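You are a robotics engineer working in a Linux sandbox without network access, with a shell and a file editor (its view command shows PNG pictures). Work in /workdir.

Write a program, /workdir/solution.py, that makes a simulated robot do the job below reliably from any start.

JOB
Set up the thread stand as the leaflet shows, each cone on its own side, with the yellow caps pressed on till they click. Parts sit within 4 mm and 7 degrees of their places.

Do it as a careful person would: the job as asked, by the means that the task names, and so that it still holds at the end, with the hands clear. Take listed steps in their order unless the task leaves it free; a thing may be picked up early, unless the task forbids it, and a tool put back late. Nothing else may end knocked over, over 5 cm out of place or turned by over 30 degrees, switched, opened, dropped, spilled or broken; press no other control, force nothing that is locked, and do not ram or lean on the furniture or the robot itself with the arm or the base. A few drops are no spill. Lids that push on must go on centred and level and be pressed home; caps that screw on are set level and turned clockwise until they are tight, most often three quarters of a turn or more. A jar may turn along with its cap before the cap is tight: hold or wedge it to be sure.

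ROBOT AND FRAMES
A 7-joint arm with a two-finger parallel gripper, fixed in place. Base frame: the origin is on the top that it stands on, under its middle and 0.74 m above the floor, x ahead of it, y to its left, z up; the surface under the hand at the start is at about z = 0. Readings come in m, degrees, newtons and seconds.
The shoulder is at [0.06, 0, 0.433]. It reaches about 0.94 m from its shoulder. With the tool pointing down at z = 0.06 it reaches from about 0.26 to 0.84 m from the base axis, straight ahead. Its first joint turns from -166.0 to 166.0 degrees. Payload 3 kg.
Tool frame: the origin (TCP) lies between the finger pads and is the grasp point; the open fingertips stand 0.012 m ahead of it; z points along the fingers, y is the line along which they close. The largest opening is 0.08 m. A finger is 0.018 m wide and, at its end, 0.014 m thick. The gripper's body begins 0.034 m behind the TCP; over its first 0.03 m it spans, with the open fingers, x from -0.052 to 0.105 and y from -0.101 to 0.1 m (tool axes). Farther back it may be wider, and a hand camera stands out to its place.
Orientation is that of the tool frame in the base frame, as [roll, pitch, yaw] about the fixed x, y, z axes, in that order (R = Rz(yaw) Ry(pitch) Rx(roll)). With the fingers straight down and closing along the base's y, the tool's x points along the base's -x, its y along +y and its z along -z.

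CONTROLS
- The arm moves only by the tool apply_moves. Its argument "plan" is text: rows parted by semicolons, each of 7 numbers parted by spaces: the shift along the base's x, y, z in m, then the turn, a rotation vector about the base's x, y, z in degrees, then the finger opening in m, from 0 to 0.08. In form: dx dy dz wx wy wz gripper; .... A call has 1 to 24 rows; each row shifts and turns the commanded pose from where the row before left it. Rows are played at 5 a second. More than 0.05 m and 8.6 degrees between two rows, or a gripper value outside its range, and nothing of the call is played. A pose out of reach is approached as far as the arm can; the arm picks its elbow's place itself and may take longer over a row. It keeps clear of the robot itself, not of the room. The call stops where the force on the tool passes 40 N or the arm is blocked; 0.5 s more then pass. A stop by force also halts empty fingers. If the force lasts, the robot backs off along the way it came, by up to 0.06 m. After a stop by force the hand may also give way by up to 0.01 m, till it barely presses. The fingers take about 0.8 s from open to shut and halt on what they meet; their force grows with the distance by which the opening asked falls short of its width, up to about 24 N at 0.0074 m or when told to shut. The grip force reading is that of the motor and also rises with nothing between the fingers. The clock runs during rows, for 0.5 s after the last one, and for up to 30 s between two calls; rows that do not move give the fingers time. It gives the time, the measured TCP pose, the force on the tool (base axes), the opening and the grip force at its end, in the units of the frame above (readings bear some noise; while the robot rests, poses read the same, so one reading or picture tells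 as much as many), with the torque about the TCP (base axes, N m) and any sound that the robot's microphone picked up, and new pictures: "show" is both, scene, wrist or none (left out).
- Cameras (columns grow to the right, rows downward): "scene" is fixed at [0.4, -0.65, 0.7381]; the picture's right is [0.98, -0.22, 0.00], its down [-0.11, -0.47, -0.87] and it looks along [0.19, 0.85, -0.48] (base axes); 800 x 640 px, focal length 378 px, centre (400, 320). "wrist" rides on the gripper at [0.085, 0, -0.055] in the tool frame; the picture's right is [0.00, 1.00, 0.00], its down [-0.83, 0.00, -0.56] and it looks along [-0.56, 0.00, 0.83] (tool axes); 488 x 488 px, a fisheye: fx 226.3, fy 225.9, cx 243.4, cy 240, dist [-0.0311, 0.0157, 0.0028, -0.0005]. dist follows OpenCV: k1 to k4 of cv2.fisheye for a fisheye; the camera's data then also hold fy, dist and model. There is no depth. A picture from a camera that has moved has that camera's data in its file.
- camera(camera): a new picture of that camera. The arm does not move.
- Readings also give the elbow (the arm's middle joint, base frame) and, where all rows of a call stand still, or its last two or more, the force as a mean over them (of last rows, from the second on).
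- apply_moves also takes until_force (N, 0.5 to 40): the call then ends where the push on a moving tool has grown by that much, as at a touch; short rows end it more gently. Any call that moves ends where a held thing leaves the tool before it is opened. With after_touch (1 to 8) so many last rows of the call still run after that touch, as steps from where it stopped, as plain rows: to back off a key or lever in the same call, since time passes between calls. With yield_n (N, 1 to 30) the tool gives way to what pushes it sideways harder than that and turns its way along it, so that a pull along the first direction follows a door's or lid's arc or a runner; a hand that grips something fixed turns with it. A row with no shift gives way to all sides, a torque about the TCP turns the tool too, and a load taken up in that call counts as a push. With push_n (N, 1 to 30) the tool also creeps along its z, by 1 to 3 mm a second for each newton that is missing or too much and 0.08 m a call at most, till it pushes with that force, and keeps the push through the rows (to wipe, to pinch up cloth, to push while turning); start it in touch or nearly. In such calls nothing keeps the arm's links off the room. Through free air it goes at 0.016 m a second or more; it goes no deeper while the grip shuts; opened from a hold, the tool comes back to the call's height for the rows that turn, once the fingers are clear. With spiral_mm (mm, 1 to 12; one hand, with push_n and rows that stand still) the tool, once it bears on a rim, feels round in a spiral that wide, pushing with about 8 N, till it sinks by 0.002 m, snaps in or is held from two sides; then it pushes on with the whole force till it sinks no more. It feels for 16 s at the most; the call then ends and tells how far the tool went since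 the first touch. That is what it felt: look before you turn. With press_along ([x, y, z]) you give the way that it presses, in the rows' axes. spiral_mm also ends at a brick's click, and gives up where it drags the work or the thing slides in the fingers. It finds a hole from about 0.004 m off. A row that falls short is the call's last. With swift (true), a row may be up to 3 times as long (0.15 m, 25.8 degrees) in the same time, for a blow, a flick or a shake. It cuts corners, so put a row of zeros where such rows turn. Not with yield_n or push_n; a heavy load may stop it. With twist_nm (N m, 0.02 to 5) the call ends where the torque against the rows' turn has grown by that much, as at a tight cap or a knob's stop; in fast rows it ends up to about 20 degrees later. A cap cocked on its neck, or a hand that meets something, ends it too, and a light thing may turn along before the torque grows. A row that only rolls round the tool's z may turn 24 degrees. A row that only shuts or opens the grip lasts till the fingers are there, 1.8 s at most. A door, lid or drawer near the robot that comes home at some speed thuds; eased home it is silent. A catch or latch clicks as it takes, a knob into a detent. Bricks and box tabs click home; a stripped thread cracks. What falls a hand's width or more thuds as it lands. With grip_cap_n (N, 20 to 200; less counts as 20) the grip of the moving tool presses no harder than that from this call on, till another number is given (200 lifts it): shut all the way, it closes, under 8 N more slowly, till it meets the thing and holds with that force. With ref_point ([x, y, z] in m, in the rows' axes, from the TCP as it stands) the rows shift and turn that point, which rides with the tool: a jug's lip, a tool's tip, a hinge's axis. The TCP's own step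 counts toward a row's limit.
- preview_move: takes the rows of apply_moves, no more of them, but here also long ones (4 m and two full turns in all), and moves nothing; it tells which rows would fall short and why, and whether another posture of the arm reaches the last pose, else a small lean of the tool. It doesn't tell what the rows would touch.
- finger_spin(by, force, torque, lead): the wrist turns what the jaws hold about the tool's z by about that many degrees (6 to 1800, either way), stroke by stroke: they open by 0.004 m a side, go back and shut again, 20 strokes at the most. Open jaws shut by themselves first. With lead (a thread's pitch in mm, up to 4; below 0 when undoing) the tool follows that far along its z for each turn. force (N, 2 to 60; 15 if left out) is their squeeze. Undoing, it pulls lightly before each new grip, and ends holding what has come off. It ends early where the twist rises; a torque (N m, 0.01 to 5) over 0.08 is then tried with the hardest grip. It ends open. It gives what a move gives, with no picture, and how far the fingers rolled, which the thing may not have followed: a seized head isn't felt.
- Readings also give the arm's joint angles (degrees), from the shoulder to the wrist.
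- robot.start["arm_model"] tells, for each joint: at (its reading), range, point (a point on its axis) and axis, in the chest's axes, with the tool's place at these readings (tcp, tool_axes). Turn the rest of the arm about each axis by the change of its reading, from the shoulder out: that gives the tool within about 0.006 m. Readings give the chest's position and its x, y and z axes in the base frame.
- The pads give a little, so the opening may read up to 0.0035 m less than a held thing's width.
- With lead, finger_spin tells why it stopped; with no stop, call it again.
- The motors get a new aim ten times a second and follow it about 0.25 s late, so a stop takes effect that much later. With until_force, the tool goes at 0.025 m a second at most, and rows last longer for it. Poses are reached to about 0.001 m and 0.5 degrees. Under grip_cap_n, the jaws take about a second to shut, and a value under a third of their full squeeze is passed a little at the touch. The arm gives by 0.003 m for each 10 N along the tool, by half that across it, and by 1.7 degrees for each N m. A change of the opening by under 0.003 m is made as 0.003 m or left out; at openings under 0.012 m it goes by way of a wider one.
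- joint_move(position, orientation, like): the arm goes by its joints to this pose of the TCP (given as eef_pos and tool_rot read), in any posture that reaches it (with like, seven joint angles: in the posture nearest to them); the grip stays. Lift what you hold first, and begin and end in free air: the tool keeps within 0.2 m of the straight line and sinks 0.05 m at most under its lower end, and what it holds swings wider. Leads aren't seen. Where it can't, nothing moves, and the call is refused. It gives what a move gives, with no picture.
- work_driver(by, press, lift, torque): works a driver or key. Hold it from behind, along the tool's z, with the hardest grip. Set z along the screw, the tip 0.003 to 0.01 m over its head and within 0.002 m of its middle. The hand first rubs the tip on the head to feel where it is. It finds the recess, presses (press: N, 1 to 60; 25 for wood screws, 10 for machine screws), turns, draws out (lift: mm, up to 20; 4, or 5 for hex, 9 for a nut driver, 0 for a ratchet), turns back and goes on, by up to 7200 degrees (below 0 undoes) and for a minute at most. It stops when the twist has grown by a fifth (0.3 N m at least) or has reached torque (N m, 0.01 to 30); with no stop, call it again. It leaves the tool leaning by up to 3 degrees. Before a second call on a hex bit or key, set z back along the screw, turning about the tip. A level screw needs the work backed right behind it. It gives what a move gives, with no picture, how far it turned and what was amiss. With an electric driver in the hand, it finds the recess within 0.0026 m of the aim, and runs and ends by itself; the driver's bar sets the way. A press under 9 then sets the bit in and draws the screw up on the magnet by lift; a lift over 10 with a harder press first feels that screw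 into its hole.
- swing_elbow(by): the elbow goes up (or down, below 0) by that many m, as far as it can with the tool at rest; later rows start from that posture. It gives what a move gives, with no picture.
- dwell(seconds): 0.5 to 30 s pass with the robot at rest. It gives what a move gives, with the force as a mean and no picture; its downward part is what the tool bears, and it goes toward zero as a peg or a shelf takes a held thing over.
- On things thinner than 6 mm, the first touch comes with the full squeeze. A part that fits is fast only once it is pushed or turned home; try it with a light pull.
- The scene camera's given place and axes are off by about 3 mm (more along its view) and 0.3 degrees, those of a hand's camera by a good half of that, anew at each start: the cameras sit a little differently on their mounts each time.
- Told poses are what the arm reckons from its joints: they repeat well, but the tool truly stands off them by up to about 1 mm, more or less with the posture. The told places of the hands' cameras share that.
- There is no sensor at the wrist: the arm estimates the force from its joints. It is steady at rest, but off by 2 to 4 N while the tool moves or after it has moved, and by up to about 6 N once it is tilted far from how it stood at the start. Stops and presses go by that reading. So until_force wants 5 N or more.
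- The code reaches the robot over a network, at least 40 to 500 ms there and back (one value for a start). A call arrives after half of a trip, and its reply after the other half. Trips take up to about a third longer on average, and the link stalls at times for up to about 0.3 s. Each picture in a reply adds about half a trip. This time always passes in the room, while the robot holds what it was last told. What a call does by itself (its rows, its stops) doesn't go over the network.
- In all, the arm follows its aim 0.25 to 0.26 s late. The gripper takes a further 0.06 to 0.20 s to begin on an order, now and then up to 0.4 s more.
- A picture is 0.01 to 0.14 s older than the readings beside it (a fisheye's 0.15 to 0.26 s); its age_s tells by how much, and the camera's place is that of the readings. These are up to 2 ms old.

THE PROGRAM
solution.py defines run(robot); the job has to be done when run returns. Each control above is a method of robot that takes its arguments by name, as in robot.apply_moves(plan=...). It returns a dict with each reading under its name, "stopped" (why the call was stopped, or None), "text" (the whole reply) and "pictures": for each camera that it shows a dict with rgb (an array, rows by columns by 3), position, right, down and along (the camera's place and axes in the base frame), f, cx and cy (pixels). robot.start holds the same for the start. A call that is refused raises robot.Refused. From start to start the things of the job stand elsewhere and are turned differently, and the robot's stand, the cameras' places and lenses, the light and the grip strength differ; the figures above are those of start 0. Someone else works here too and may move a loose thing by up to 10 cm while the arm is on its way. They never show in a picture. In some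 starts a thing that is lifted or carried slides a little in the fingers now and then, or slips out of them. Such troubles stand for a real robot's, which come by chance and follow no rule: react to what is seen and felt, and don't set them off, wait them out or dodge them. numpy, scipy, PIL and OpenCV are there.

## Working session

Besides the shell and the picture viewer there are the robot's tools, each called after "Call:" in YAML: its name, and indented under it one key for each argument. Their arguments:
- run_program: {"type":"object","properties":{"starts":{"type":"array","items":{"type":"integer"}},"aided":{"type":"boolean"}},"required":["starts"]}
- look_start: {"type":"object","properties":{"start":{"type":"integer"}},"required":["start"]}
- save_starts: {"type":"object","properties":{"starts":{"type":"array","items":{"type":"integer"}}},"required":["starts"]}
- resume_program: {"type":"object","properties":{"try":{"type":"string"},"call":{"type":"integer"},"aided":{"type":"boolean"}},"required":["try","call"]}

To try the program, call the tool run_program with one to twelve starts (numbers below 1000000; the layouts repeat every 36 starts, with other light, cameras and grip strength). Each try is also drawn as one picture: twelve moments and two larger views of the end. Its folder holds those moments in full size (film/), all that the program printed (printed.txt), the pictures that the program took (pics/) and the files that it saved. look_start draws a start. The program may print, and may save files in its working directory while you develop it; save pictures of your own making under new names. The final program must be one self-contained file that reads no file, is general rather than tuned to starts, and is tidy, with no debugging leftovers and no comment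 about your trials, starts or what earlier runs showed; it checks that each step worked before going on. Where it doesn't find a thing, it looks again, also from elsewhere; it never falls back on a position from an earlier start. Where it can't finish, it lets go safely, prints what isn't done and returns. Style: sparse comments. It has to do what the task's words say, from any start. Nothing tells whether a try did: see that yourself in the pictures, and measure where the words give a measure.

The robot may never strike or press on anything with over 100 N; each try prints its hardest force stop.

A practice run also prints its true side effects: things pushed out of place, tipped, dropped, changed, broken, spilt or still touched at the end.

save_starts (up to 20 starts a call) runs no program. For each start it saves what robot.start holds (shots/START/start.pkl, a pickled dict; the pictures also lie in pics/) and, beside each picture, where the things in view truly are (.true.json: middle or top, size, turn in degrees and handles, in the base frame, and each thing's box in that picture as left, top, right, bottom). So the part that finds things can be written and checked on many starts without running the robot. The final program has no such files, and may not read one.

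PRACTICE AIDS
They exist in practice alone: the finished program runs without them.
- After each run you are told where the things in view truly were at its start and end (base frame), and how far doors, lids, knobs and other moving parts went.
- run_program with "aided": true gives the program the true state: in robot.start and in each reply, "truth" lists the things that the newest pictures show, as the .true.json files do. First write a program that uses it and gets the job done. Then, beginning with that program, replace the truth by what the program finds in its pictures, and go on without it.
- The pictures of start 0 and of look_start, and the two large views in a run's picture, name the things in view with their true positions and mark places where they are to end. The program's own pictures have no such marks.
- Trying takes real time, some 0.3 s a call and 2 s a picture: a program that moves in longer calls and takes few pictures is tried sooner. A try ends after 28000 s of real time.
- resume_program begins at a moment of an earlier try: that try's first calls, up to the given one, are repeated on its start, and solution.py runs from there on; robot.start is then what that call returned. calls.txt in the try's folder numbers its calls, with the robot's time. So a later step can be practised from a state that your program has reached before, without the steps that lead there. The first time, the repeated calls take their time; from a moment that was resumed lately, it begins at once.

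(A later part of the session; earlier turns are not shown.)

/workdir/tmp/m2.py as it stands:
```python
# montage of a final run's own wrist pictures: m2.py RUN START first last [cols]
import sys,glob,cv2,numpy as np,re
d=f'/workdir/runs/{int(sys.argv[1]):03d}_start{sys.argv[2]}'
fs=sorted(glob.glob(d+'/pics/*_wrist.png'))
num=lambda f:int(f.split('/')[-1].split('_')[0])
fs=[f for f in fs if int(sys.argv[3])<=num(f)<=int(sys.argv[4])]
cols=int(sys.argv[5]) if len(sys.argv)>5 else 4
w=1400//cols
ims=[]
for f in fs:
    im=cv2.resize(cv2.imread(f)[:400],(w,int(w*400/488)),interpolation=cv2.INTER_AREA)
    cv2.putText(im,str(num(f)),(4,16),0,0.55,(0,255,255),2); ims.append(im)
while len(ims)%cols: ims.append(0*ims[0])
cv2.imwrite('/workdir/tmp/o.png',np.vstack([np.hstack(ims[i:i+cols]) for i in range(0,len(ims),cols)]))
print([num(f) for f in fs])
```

```bash
cd /workdir; cat devhook.py; for r in 026 029 032 033 035; do echo $r $(cat runs/${r}_*/log.txt | grep -c -E " slid ") $(cat runs/${r}_*/log.txt | grep -c -E "slipped out") $(cat runs/${r}_*/log.txt | grep -c -E "MOVED") $(ls -d runs/${r}_* | wc -l); done
```

```text
import pickle, time, numpy as np
KIND={'thread stand foot':'foot','cone spindle':'spindle','cone holder':'holder','red thread cone':'red cone','blue thread cone':'blue cone','guide mast':'mast','thread guide':'guide','spindle cap':'cap','thread stand leaflet':'leaflet','thread cone tray':'cone tray','spindle tray':'spindle tray'}
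SAB={}; F=None; V=None; truth=[]; t=0; n=0; calls=0; known={}; t0=time.process_time()
def begin(robot):
    global F,V,n,calls,known,truth,t0
    global SAB
    import json,os
    SAB=json.load(open('/workdir/sabotage.json')) if os.path.exists('/workdir/sabotage.json') else {}
    F=open('log.txt','w'); V=open('views.pkl','wb'); n=0; calls=-1; known={}; truth=[]; t0=time.process_time()
def log(*a):
    if F: print('%6.1f c%d'%(t,calls),*a,file=F,flush=True)
def reply(r):
    global truth,t,calls
    t=r.get('t',t); calls+=1
    if r.get('pictures') and r.get('truth') is not None: truth=r['truth']
    if r.get('stopped'): log('   stopped:',str(r['stopped'])[:200])
    for l in r.get('text','').split('\n'):
        if any(w in l for w in('sound','click','thud','heard','microphone')): log('   SOUND',l)
def view(job,v,pic):
    global n
    n+=1
    for k in {x['name'] for x in truth}:
        now=[x for x in truth if x['name']==k]
        if job.load is not None and KIND.get(k)==job.load.kind: known.pop(k,None); continue
        for x in now:
            old=known.get(k,[]); d=[np.linalg.norm(np.array(o['centre'])-x['centre']) for o in old]
            if len(old)>=(2 if k in('cone spindle','cone holder','spindle cap') else 1) and min(d)>.003 and len(now)==len(old):
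                o=old[int(np.argmin(d))]; log('   MOVED',k,o['centre'],o['yaw'],'->',x['centre'],x['yaw'],'tilt',x['tilt'],'tcp',np.round(v.tool_p,3)); known[k]=[y for y in old if y is not o]+[x]
            elif not d or min(d)>.003: known[k]=old+[x]
    if V:
        pickle.dump(dict(n=n,call=calls,pic={k:x for k,x in pic.items() if k!='rgb'},p=v.tool_p,R=v.tool_R,width=job.arm.width,mount=job.mount.error.copy(),place=job.mount.place,axes=job.mount.axes,balance=v.balance,truth=truth,
            things=[(x.kind,x.p.copy(),x.R.copy(),x.fitted) for x in job.scene.things],load=job.load and (job.load.kind,job.load.p,job.load.R)),V); V.flush()
    log('-- view',n,'tcp',np.round(v.tool_p,3),'cpu %.0f'%(time.process_time()-t0))
def found(what,th,score,*more):
    c=[x for x in truth if KIND.get(x['name'])==th.kind]; s=''
    if c:
        m=th.middle; x=min(c,key=lambda x:np.linalg.norm(np.array(x['centre'])-m)); e=(m-x['centre'])*1000
        s='err %5.1f %5.1f %5.1f'%tuple(e)
        if th.shape.symmetry: s+=' yaw %4.1f'%((np.degrees(np.arctan2(th.R[1,0],th.R[0,0]))-x['yaw']+th.shape.symmetry/2)%th.shape.symmetry-th.shape.symmetry/2)
        s+=' lean %.1f/%s'%(th.lean,x['tilt'])
    else: s='at %.0f %.0f %.0f lean %.1f'%(*(th.middle*1000),th.lean)
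    log('  ',what,th.kind,'%.2f'%score,s,*more)

def sabotage(job,path):
    """Deliberate drops for practice, as listed in /workdir/sabotage.json: {kind: how many times}."""
    if not path or not job.load or SAB.get(job.load.kind,0)<=0 or job.tries<2 or getattr(job.hold,'dropped',None)==calls: return
    import inspect
    if inspect.stack()[2].function!='put': return
    SAB[job.load.kind]-=1; g=job.travel.__func__.__globals__; arm=job.arm; norm=g['norm']
    rng=np.random.default_rng(int(abs(arm.q).sum()*100)); qs=[arm.q]+path
    P=[g['forward'](q)[0] for q in qs]; L=np.r_[0,np.cumsum([norm(a-b) for a,b in zip(P,P[1:])])]
    u=rng.uniform(0.05,0.95)*L[-1]; i=np.searchsorted(L,u)-1; q=qs[i]+(qs[i+1]-qs[i])*(u-L[i])/(L[i+1]-L[i])
    for w in qs[1:i+1]+[q]: arm.swing(arm.q,w)
    d=g['unit'](P[i+1]-P[i])*min(0.03,(L[i+1]-u)/2); w=arm.width
    arm.read(arm.robot.apply_moves(plan='; '.join(['%.4f %.4f %.4f 0 0 0 %.4f'%(*d,min(.08,w+.008))]*2+['0 0 0 0 0 0 %.4f'%min(.08,w+.008)]*3))); arm.aim=(arm.p,arm.R); arm.grip(0)
    log('DROP',job.load.kind,np.round(arm.p,3).tolist()); raise g['Trouble']('dropped on purpose')
def end(job):
    log('END cpu %.0f'%(time.process_time()-t0))
026 3 0 1 11
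029 0 0 0 2
032 1 0 9 6
033 2 0 5 12
035 2 0 1 3
```

```bash
cd /workdir; ls runs/029_start123/pics | head -40; python3 tmp/m2.py 29 123 0 60 4; cat runs/029_start123/printed.txt; grep -v -E "travel" runs/029_start123/log.txt | head -60 | cut -c1-140
```

```text
000_scene.json
000_scene.png
000_wrist.json
000_wrist.png
003_wrist.json
003_wrist.png
006_wrist.json
006_wrist.png
009_wrist.json
009_wrist.png
011_wrist.json
011_wrist.png
014_wrist.json
014_wrist.png
016_wrist.json
016_wrist.png
019_wrist.json
019_wrist.png
021_wrist.json
021_wrist.png
024_wrist.json
024_wrist.png
027_wrist.json
027_wrist.png
029_wrist.json
029_wrist.png
032_wrist.json
032_wrist.png
034_wrist.json
034_wrist.png
037_wrist.json
037_wrist.png
[0, 3, 6, 9, 11, 14, 16, 19, 21, 24, 27, 29, 32, 34, 37]
Stopped: can't find the spindle tray, cone tray, foot, cap, spindle, mast
Not fitted: spindle (left), spindle (right), holder (left), holder (right), red cone (left), blue cone (right), cap (left), cap (right), mast (back), guide (back)
   6.5 c3 -- view 1 tcp [0.31  0.433 0.48 ] cpu 0
   9.9 c5 -- view 2 tcp [0.53  0.171 0.48 ] cpu 0
  14.6 c7 -- view 3 tcp [ 0.53  -0.171  0.479] cpu 0
  17.8 c9 -- view 4 tcp [ 0.31  -0.433  0.48 ] cpu 0
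  17.8 c9    discover leaflet 0.27 at 411 82 132 lean 0.0 False
  17.8 c9    discover leaflet 0.27 at 412 80 132 lean 0.0 False
  17.8 c9    discover spindle tray 0.30 at -116 -373 14 lean 0.0 False
  17.8 c9    discover spindle tray 0.21 at -48 -328 14 lean 0.0 False
  17.8 c9    discover spindle tray 0.20 at 285 1109 14 lean 0.0 False
  17.8 c9    discover red cone 0.60 err  -0.1  -2.0  -4.0 lean 0.0/0 True
  17.8 c9    discover red cone 0.60 err  -0.1  -2.0  -4.0 lean 0.0/0 False
  17.8 c9    discover red cone 0.05 err 438.9 -304.7  -4.0 lean 0.0/0 False
  17.8 c9    discover red cone 0.03 err 406.2 -749.2  -4.0 lean 0.0/0 False
  17.8 c9    discover red cone 0.02 err -295.7 197.9  -4.0 lean 0.0/0 False
  17.8 c9    discover blue cone 0.51 err  -1.0  -2.8  -4.0 lean 0.0/0 True
  17.8 c9    discover blue cone 0.51 err  -1.0  -2.8  -4.0 lean 0.0/0 False
  17.8 c9    discover blue cone 0.24 err -479.7 -989.2  -4.0 lean 0.0/0 False
  17.8 c9    discover blue cone 0.12 err -362.9 -858.7  -4.0 lean 0.0/0 False
  17.8 c9    discover blue cone 0.11 err -588.2 -891.4  -4.0 lean 0.0/0 False
  17.8 c9    discover holder 0.51 err -262.5 -426.8  -3.9 lean 0.0/0 True
  17.8 c9    discover holder 0.23 err -173.4 -314.4  -3.9 lean 0.0/0 False
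  17.8 c9    discover holder 0.23 err -173.6 -314.4  -3.9 lean 0.0/0 False
  17.8 c9    discover holder 0.18 err  46.6 -20.1  -3.9 lean 0.0/0 False
  17.8 c9    discover holder 0.17 err -99.9  92.5  -3.9 lean 0.0/0 False
  17.8 c9    discover holder 0.17 err 516.2 365.8  -3.9 lean 0.0/0 False
  17.8 c9    discover holder 0.16 err -313.3 -191.6  -3.9 lean 0.0/0 False
  17.8 c9    discover holder 0.13 err 625.9 405.1  -3.9 lean 0.0/0 False
  17.8 c9    discover holder 0.12 err 576.2 329.6  -3.9 lean 0.0/0 False
  17.8 c9    discover holder 0.10 err 512.4 444.2  -3.9 lean 0.0/0 False
  17.8 c9    discover cap 0.47 err  -2.2  -4.4  -4.5 lean 0.0/0 True
  17.8 c9    discover cap 0.37 err  -3.0  -5.9  -4.5 lean 0.0/0 False
  17.8 c9    discover cap 0.36 err -503.4 -748.8  -4.5 lean 0.0/0 False
  17.8 c9    discover cap 0.19 err -534.7 557.5  -4.5 lean 0.0/0 False
  17.8 c9    discover cap 0.16 err -535.6 558.7  -4.5 lean 0.0/0 False
  17.8 c9    discover cap 0.14 err -444.1 548.7  -4.5 lean 0.0/0 False
  17.8 c9    discover cap 0.12 err -421.3 499.8  -4.5 lean 0.0/0 False
  17.8 c9    discover guide 0.44 err   0.3  -2.8  -4.5 yaw -0.1 lean 0.0/0 True
  17.8 c9    discover guide 0.32 err -524.7 705.5  -4.5 yaw 117.8 lean 0.0/0 False
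  17.8 c9    discover guide 0.13 err -261.3  88.1  -4.5 yaw  1.3 lean 0.0/0 False
  17.8 c9    discover guide 0.12 err -444.3 594.6  -4.5 yaw -67.4 lean 0.0/0 False
  26.5 c11 -- view 5 tcp [ 0.133 -0.413  0.48 ] cpu 6
  29.6 c13 -- view 6 tcp [ 0.382 -0.27   0.48 ] cpu 6
  32.8 c15 -- view 7 tcp [0.48 0.   0.48] cpu 6
  36.1 c17 -- view 8 tcp [0.382 0.27  0.48 ] cpu 6
  39.3 c19 -- view 9 tcp [0.133 0.413 0.48 ] cpu 6
  39.3 c19    discover leaflet 0.31 err 570.3 -524.7  -1.0 yaw 179.7 lean 0.0/0 True
  39.3 c19    discover leaflet 0.25 err 406.6 -80.6  -1.0 yaw -87.6 lean 0.0/0 False
  39.3 c19    discover leaflet 0.24 err -56.8 -310.7  -1.0 yaw 84.7 lean 0.0/0 False
  39.3 c19    discover leaflet 0.23 err  67.4 -347.9  -1.0 yaw  0.3 lean 0.0/0 False
  39.3 c19    discover spindle tray 0.29 at -56 -270 14 lean 0.0 False
  39.3 c19    discover spindle tray 0.20 at 132 1119 14 lean 0.0 False
  39.3 c19    discover spindle tray 0.18 at 230 1028 14 lean 0.0 False
  39.3 c19    discover spindle tray 0.08 at 232 500 14 lean 0.0 False
  39.3 c19    discover foot 0.18 err -988.8 -900.2   0.5 yaw -15.7 lean 0.0/0 False
  39.3 c19    discover holder 0.35 err -344.9 -407.3  -3.9 lean 0.0/0 False
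  39.3 c19    discover holder 0.22 err -240.0 -354.9  -3.9 lean 0.0/0 False
  39.3 c19    discover holder 0.20 err -101.8  90.9  -3.9 lean 0.0/0 False
  39.3 c19    discover holder 0.19 err 517.5 363.8  -3.9 lean 0.0/0 False
  39.3 c19    discover holder 0.19 err 516.9 362.7  -3.9 lean 0.0/0 False
  39.3 c19    discover holder 0.17 err 624.7 408.1  -3.9 lean 0.0/0 False
```

View /workdir/tmp/o.png

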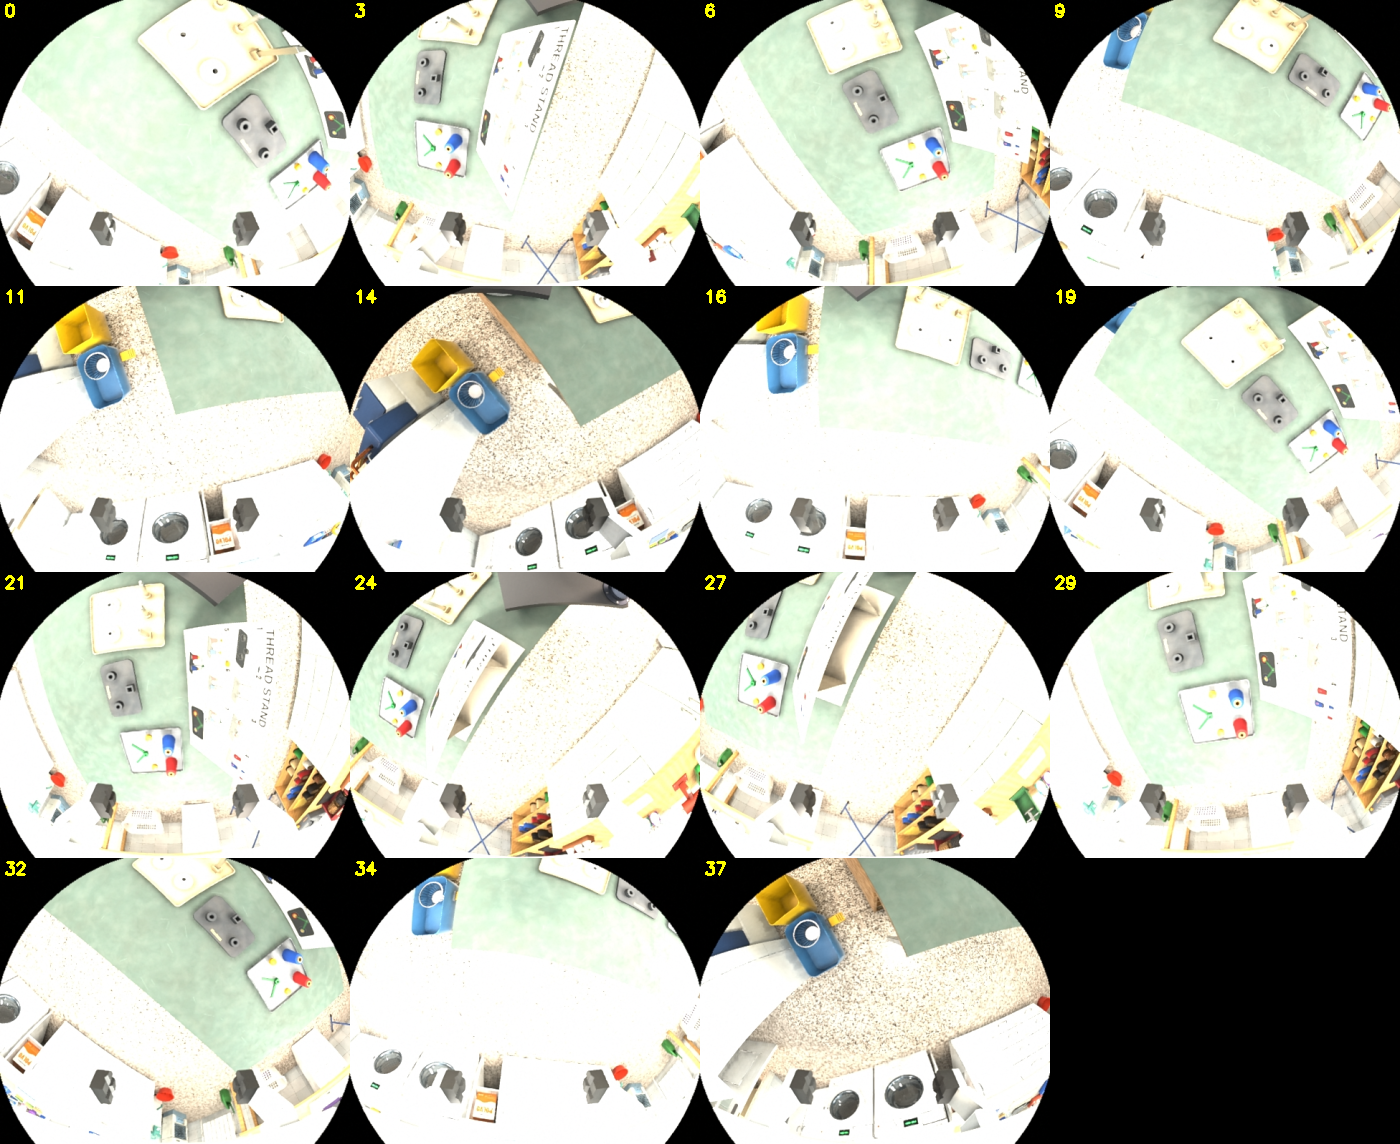

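```bash
cd /workdir; cat > tmp/expo.py <<'EOF'
import glob,cv2,numpy as np,json
rows=[]
yy,xx=np.mgrid[:488,:488]; m=(np.hypot(xx-243,yy-240)<235)&(yy<300)
for d in glob.glob('/workdir/shots/*'):
    w=cv2.imread(d+'/pics/000_wrist.png'); s=cv2.imread(d+'/pics/000_scene.png')
    if w is None: continue
    p=w[m].astype(float); g=p[:,1]; green=(g>p[:,0]*1.03)&(g>p[:,2]*1.06)
    rows.append((np.median(g[green]) if green.sum()>100 else -1,(p.min(1)>250).mean(),np.median(s[...,1]),(s.min(2)>250).mean(),int(d.split('/')[-1])))
rows.sort(reverse=True)
print(len(rows))
for r in rows[:14]+rows[-5:]: print('table %.0f clip %.2f | scene median %.0f clip %.2f | start %d'%r)
print(np.percentile([r[0] for r in rows],[5,25,50,75,95]))
EOF
python3 tmp/expo.py
```

```text
114
table 254 clip 0.31 | scene median 142 clip 0.08 | start 123
table 153 clip 0.03 | scene median 125 clip 0.00 | start 120
table 147 clip 0.02 | scene median 163 clip 0.00 | start 32
table 147 clip 0.01 | scene median 150 clip 0.01 | start 29
table 147 clip 0.00 | scene median 128 clip 0.04 | start 137
table 144 clip 0.01 | scene median 138 clip 0.05 | start 111
table 139 clip 0.00 | scene median 142 clip 0.00 | start 117
table 139 clip 0.00 | scene median 137 clip 0.02 | start 153
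table 138 clip 0.01 | scene median 140 clip 0.00 | start 27
table 138 clip 0.00 | scene median 113 clip 0.00 | start 129
table 137 clip 0.06 | scene median 157 clip 0.03 | start 2
table 134 clip 0.00 | scene median 128 clip 0.00 | start 101
table 133 clip 0.00 | scene median 142 clip 0.03 | start 15
table 133 clip 0.00 | scene median 140 clip 0.00 | start 145
table 69 clip 0.00 | scene median 140 clip 0.00 | start 17
table 69 clip 0.00 | scene median 119 clip 0.00 | start 125
table 65 clip 0.00 | scene median 128 clip 0.01 | start 13
table 65 clip 0.00 | scene median 156 clip 0.01 | start 24
table 65 clip 0.00 | scene median 151 clip 0.12 | start 170
[ 72.65  89.   105.   119.   140.75]
```

Call:
save_starts:
  starts: [300,301,302,303,304,305,306,307,308,309,310,311,312,313,314,315,316,317,318,319]

```text
shots/300: start.pkl, pics/000_scene.true.json, pics/000_wrist.true.json
shots/301: start.pkl, pics/000_scene.true.json, pics/000_wrist.true.json
shots/302: start.pkl, pics/000_scene.true.json, pics/000_wrist.true.json
shots/303: start.pkl, pics/000_scene.true.json, pics/000_wrist.true.json
shots/304: start.pkl, pics/000_scene.true.json, pics/000_wrist.true.json
shots/305: start.pkl, pics/000_scene.true.json, pics/000_wrist.true.json
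shots/306: start.pkl, pics/000_scene.true.json, pics/000_wrist.true.json
shots/307: start.pkl, pics/000_scene.true.json, pics/000_wrist.true.json
shots/308: start.pkl, pics/000_scene.true.json, pics/000_wrist.true.json
shots/309: start.pkl, pics/000_scene.true.json, pics/000_wrist.true.json
shots/310: start.pkl, pics/000_scene.true.json, pics/000_wrist.true.json
shots/311: start.pkl, pics/000_scene.true.json, pics/000_wrist.true.json
shots/312: start.pkl, pics/000_scene.true.json, pics/000_wrist.true.json
shots/313: start.pkl, pics/000_scene.true.json, pics/000_wrist.true.json
shots/314: start.pkl, pics/000_scene.true.json, pics/000_wrist.true.json
shots/315: start.pkl, pics/000_scene.true.json, pics/000_wrist.true.json
shots/316: start.pkl, pics/000_scene.true.json, pics/000_wrist.true.json
shots/317: start.pkl, pics/000_scene.true.json, pics/000_wrist.true.json
shots/318: start.pkl, pics/000_scene.true.json, pics/000_wrist.true.json
shots/319: start.pkl, pics/000_scene.true.json, pics/000_wrist.true.json
```

Call:
save_starts:
  starts: [320,321,323,324,325,326,327,328,329,330,331,332,333,334,335,336,337,338,339,340]

```text
shots/320: start.pkl, pics/000_scene.true.json, pics/000_wrist.true.json
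shots/321: start.pkl, pics/000_scene.true.json, pics/000_wrist.true.json
shots/323: start.pkl, pics/000_scene.true.json, pics/000_wrist.true.json
shots/324: start.pkl, pics/000_scene.true.json, pics/000_wrist.true.json
shots/325: start.pkl, pics/000_scene.true.json, pics/000_wrist.true.json
shots/326: start.pkl, pics/000_scene.true.json, pics/000_wrist.true.json
shots/327: start.pkl, pics/000_scene.true.json, pics/000_wrist.true.json
shots/328: start.pkl, pics/000_scene.true.json, pics/000_wrist.true.json
shots/329: start.pkl, pics/000_scene.true.json, pics/000_wrist.true.json
shots/330: start.pkl, pics/000_scene.true.json, pics/000_wrist.true.json
shots/331: start.pkl, pics/000_scene.true.json, pics/000_wrist.true.json
shots/332: start.pkl, pics/000_scene.true.json, pics/000_wrist.true.json
shots/333: start.pkl, pics/000_scene.true.json, pics/000_wrist.true.json
shots/334: start.pkl, pics/000_scene.true.json, pics/000_wrist.true.json
shots/335: start.pkl, pics/000_scene.true.json, pics/000_wrist.true.json
shots/336: start.pkl, pics/000_scene.true.json, pics/000_wrist.true.json
shots/337: start.pkl, pics/000_scene.true.json, pics/000_wrist.true.json
shots/338: start.pkl, pics/000_scene.true.json, pics/000_wrist.true.json
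shots/339: start.pkl, pics/000_scene.true.json, pics/000_wrist.true.json
shots/340: start.pkl, pics/000_scene.true.json, pics/000_wrist.true.json
```

Call:
save_starts:
  starts: [341,342,343,344,345,346,347,348,349,350,351,352,353,354,355,356,357,359,360,361]

```text
shots/341: start.pkl, pics/000_scene.true.json, pics/000_wrist.true.json
shots/342: start.pkl, pics/000_scene.true.json, pics/000_wrist.true.json
shots/343: start.pkl, pics/000_scene.true.json, pics/000_wrist.true.json
shots/344: start.pkl, pics/000_scene.true.json, pics/000_wrist.true.json
shots/345: start.pkl, pics/000_scene.true.json, pics/000_wrist.true.json
shots/346: start.pkl, pics/000_scene.true.json, pics/000_wrist.true.json
shots/347: start.pkl, pics/000_scene.true.json, pics/000_wrist.true.json
shots/348: start.pkl, pics/000_scene.true.json, pics/000_wrist.true.json
shots/349: start.pkl, pics/000_scene.true.json, pics/000_wrist.true.json
shots/350: start.pkl, pics/000_scene.true.json, pics/000_wrist.true.json
shots/351: start.pkl, pics/000_scene.true.json, pics/000_wrist.true.json
shots/352: start.pkl, pics/000_scene.true.json, pics/000_wrist.true.json
shots/353: start.pkl, pics/000_scene.true.json, pics/000_wrist.true.json
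shots/354: start.pkl, pics/000_scene.true.json, pics/000_wrist.true.json
shots/355: start.pkl, pics/000_scene.true.json, pics/000_wrist.true.json
shots/356: start.pkl, pics/000_scene.true.json, pics/000_wrist.true.json
shots/357: start.pkl, pics/000_scene.true.json, pics/000_wrist.true.json
shots/359: start.pkl, pics/000_scene.true.json, pics/000_wrist.true.json
shots/360: start.pkl, pics/000_scene.true.json, pics/000_wrist.true.json
shots/361: start.pkl, pics/000_scene.true.json, pics/000_wrist.true.json
```

Call:
save_starts:
  starts: [159,195,231,267,375,411,447,483,519,555,591,627,663,699,735,771,807,843,879,915]

```text
shots/159: start.pkl, pics/000_scene.true.json, pics/000_wrist.true.json
shots/195: start.pkl, pics/000_scene.true.json, pics/000_wrist.true.json
shots/231: start.pkl, pics/000_scene.true.json, pics/000_wrist.true.json
shots/267: start.pkl, pics/000_scene.true.json, pics/000_wrist.true.json
shots/375: start.pkl, pics/000_scene.true.json, pics/000_wrist.true.json
shots/411: start.pkl, pics/000_scene.true.json, pics/000_wrist.true.json
shots/447: start.pkl, pics/000_scene.true.json, pics/000_wrist.true.json
shots/483: start.pkl, pics/000_scene.true.json, pics/000_wrist.true.json
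shots/519: start.pkl, pics/000_scene.true.json, pics/000_wrist.true.json
shots/555: start.pkl, pics/000_scene.true.json, pics/000_wrist.true.json
shots/591: start.pkl, pics/000_scene.true.json, pics/000_wrist.true.json
shots/627: start.pkl, pics/000_scene.true.json, pics/000_wrist.true.json
shots/663: start.pkl, pics/000_scene.true.json, pics/000_wrist.true.json
shots/699: start.pkl, pics/000_scene.true.json, pics/000_wrist.true.json
shots/735: start.pkl, pics/000_scene.true.json, pics/000_wrist.true.json
shots/771: start.pkl, pics/000_scene.true.json, pics/000_wrist.true.json
shots/807: start.pkl, pics/000_scene.true.json, pics/000_wrist.true.json
shots/843: start.pkl, pics/000_scene.true.json, pics/000_wrist.true.json
shots/879: start.pkl, pics/000_scene.true.json, pics/000_wrist.true.json
shots/915: start.pkl, pics/000_scene.true.json, pics/000_wrist.true.json
```

```bash
cd /workdir; python3 tmp/expo.py
```

```text
193
table 254 clip 0.31 | scene median 142 clip 0.08 | start 123
table 153 clip 0.03 | scene median 125 clip 0.00 | start 120
table 147 clip 0.02 | scene median 163 clip 0.00 | start 32
table 147 clip 0.01 | scene median 150 clip 0.01 | start 29
table 147 clip 0.00 | scene median 128 clip 0.04 | start 137
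table 144 clip 0.01 | scene median 140 clip 0.01 | start 627
table 144 clip 0.01 | scene median 138 clip 0.05 | start 111
table 141 clip 0.00 | scene median 142 clip 0.06 | start 357
table 140 clip 0.00 | scene median 124 clip 0.00 | start 346
table 140 clip 0.00 | scene median 143 clip 0.00 | start 303
table 139 clip 0.01 | scene median 107 clip 0.00 | start 343
table 139 clip 0.00 | scene median 142 clip 0.00 | start 117
table 139 clip 0.00 | scene median 137 clip 0.02 | start 153
table 138 clip 0.01 | scene median 121 clip 0.00 | start 663
table 67 clip 0.00 | scene median 138 clip 0.02 | start 323
table 65 clip 0.00 | scene median 128 clip 0.01 | start 13
table 65 clip 0.00 | scene median 156 clip 0.01 | start 24
table 65 clip 0.00 | scene median 151 clip 0.12 | start 170
table 64 clip 0.00 | scene median 128 clip 0.00 | start 342
[ 71.   91.  108.  121.  139.4]
```

```bash
cd /workdir; head -1 solution.py
```

```text
import sys; sys.path.insert(0,'/workdir'); import devhook as dev
```

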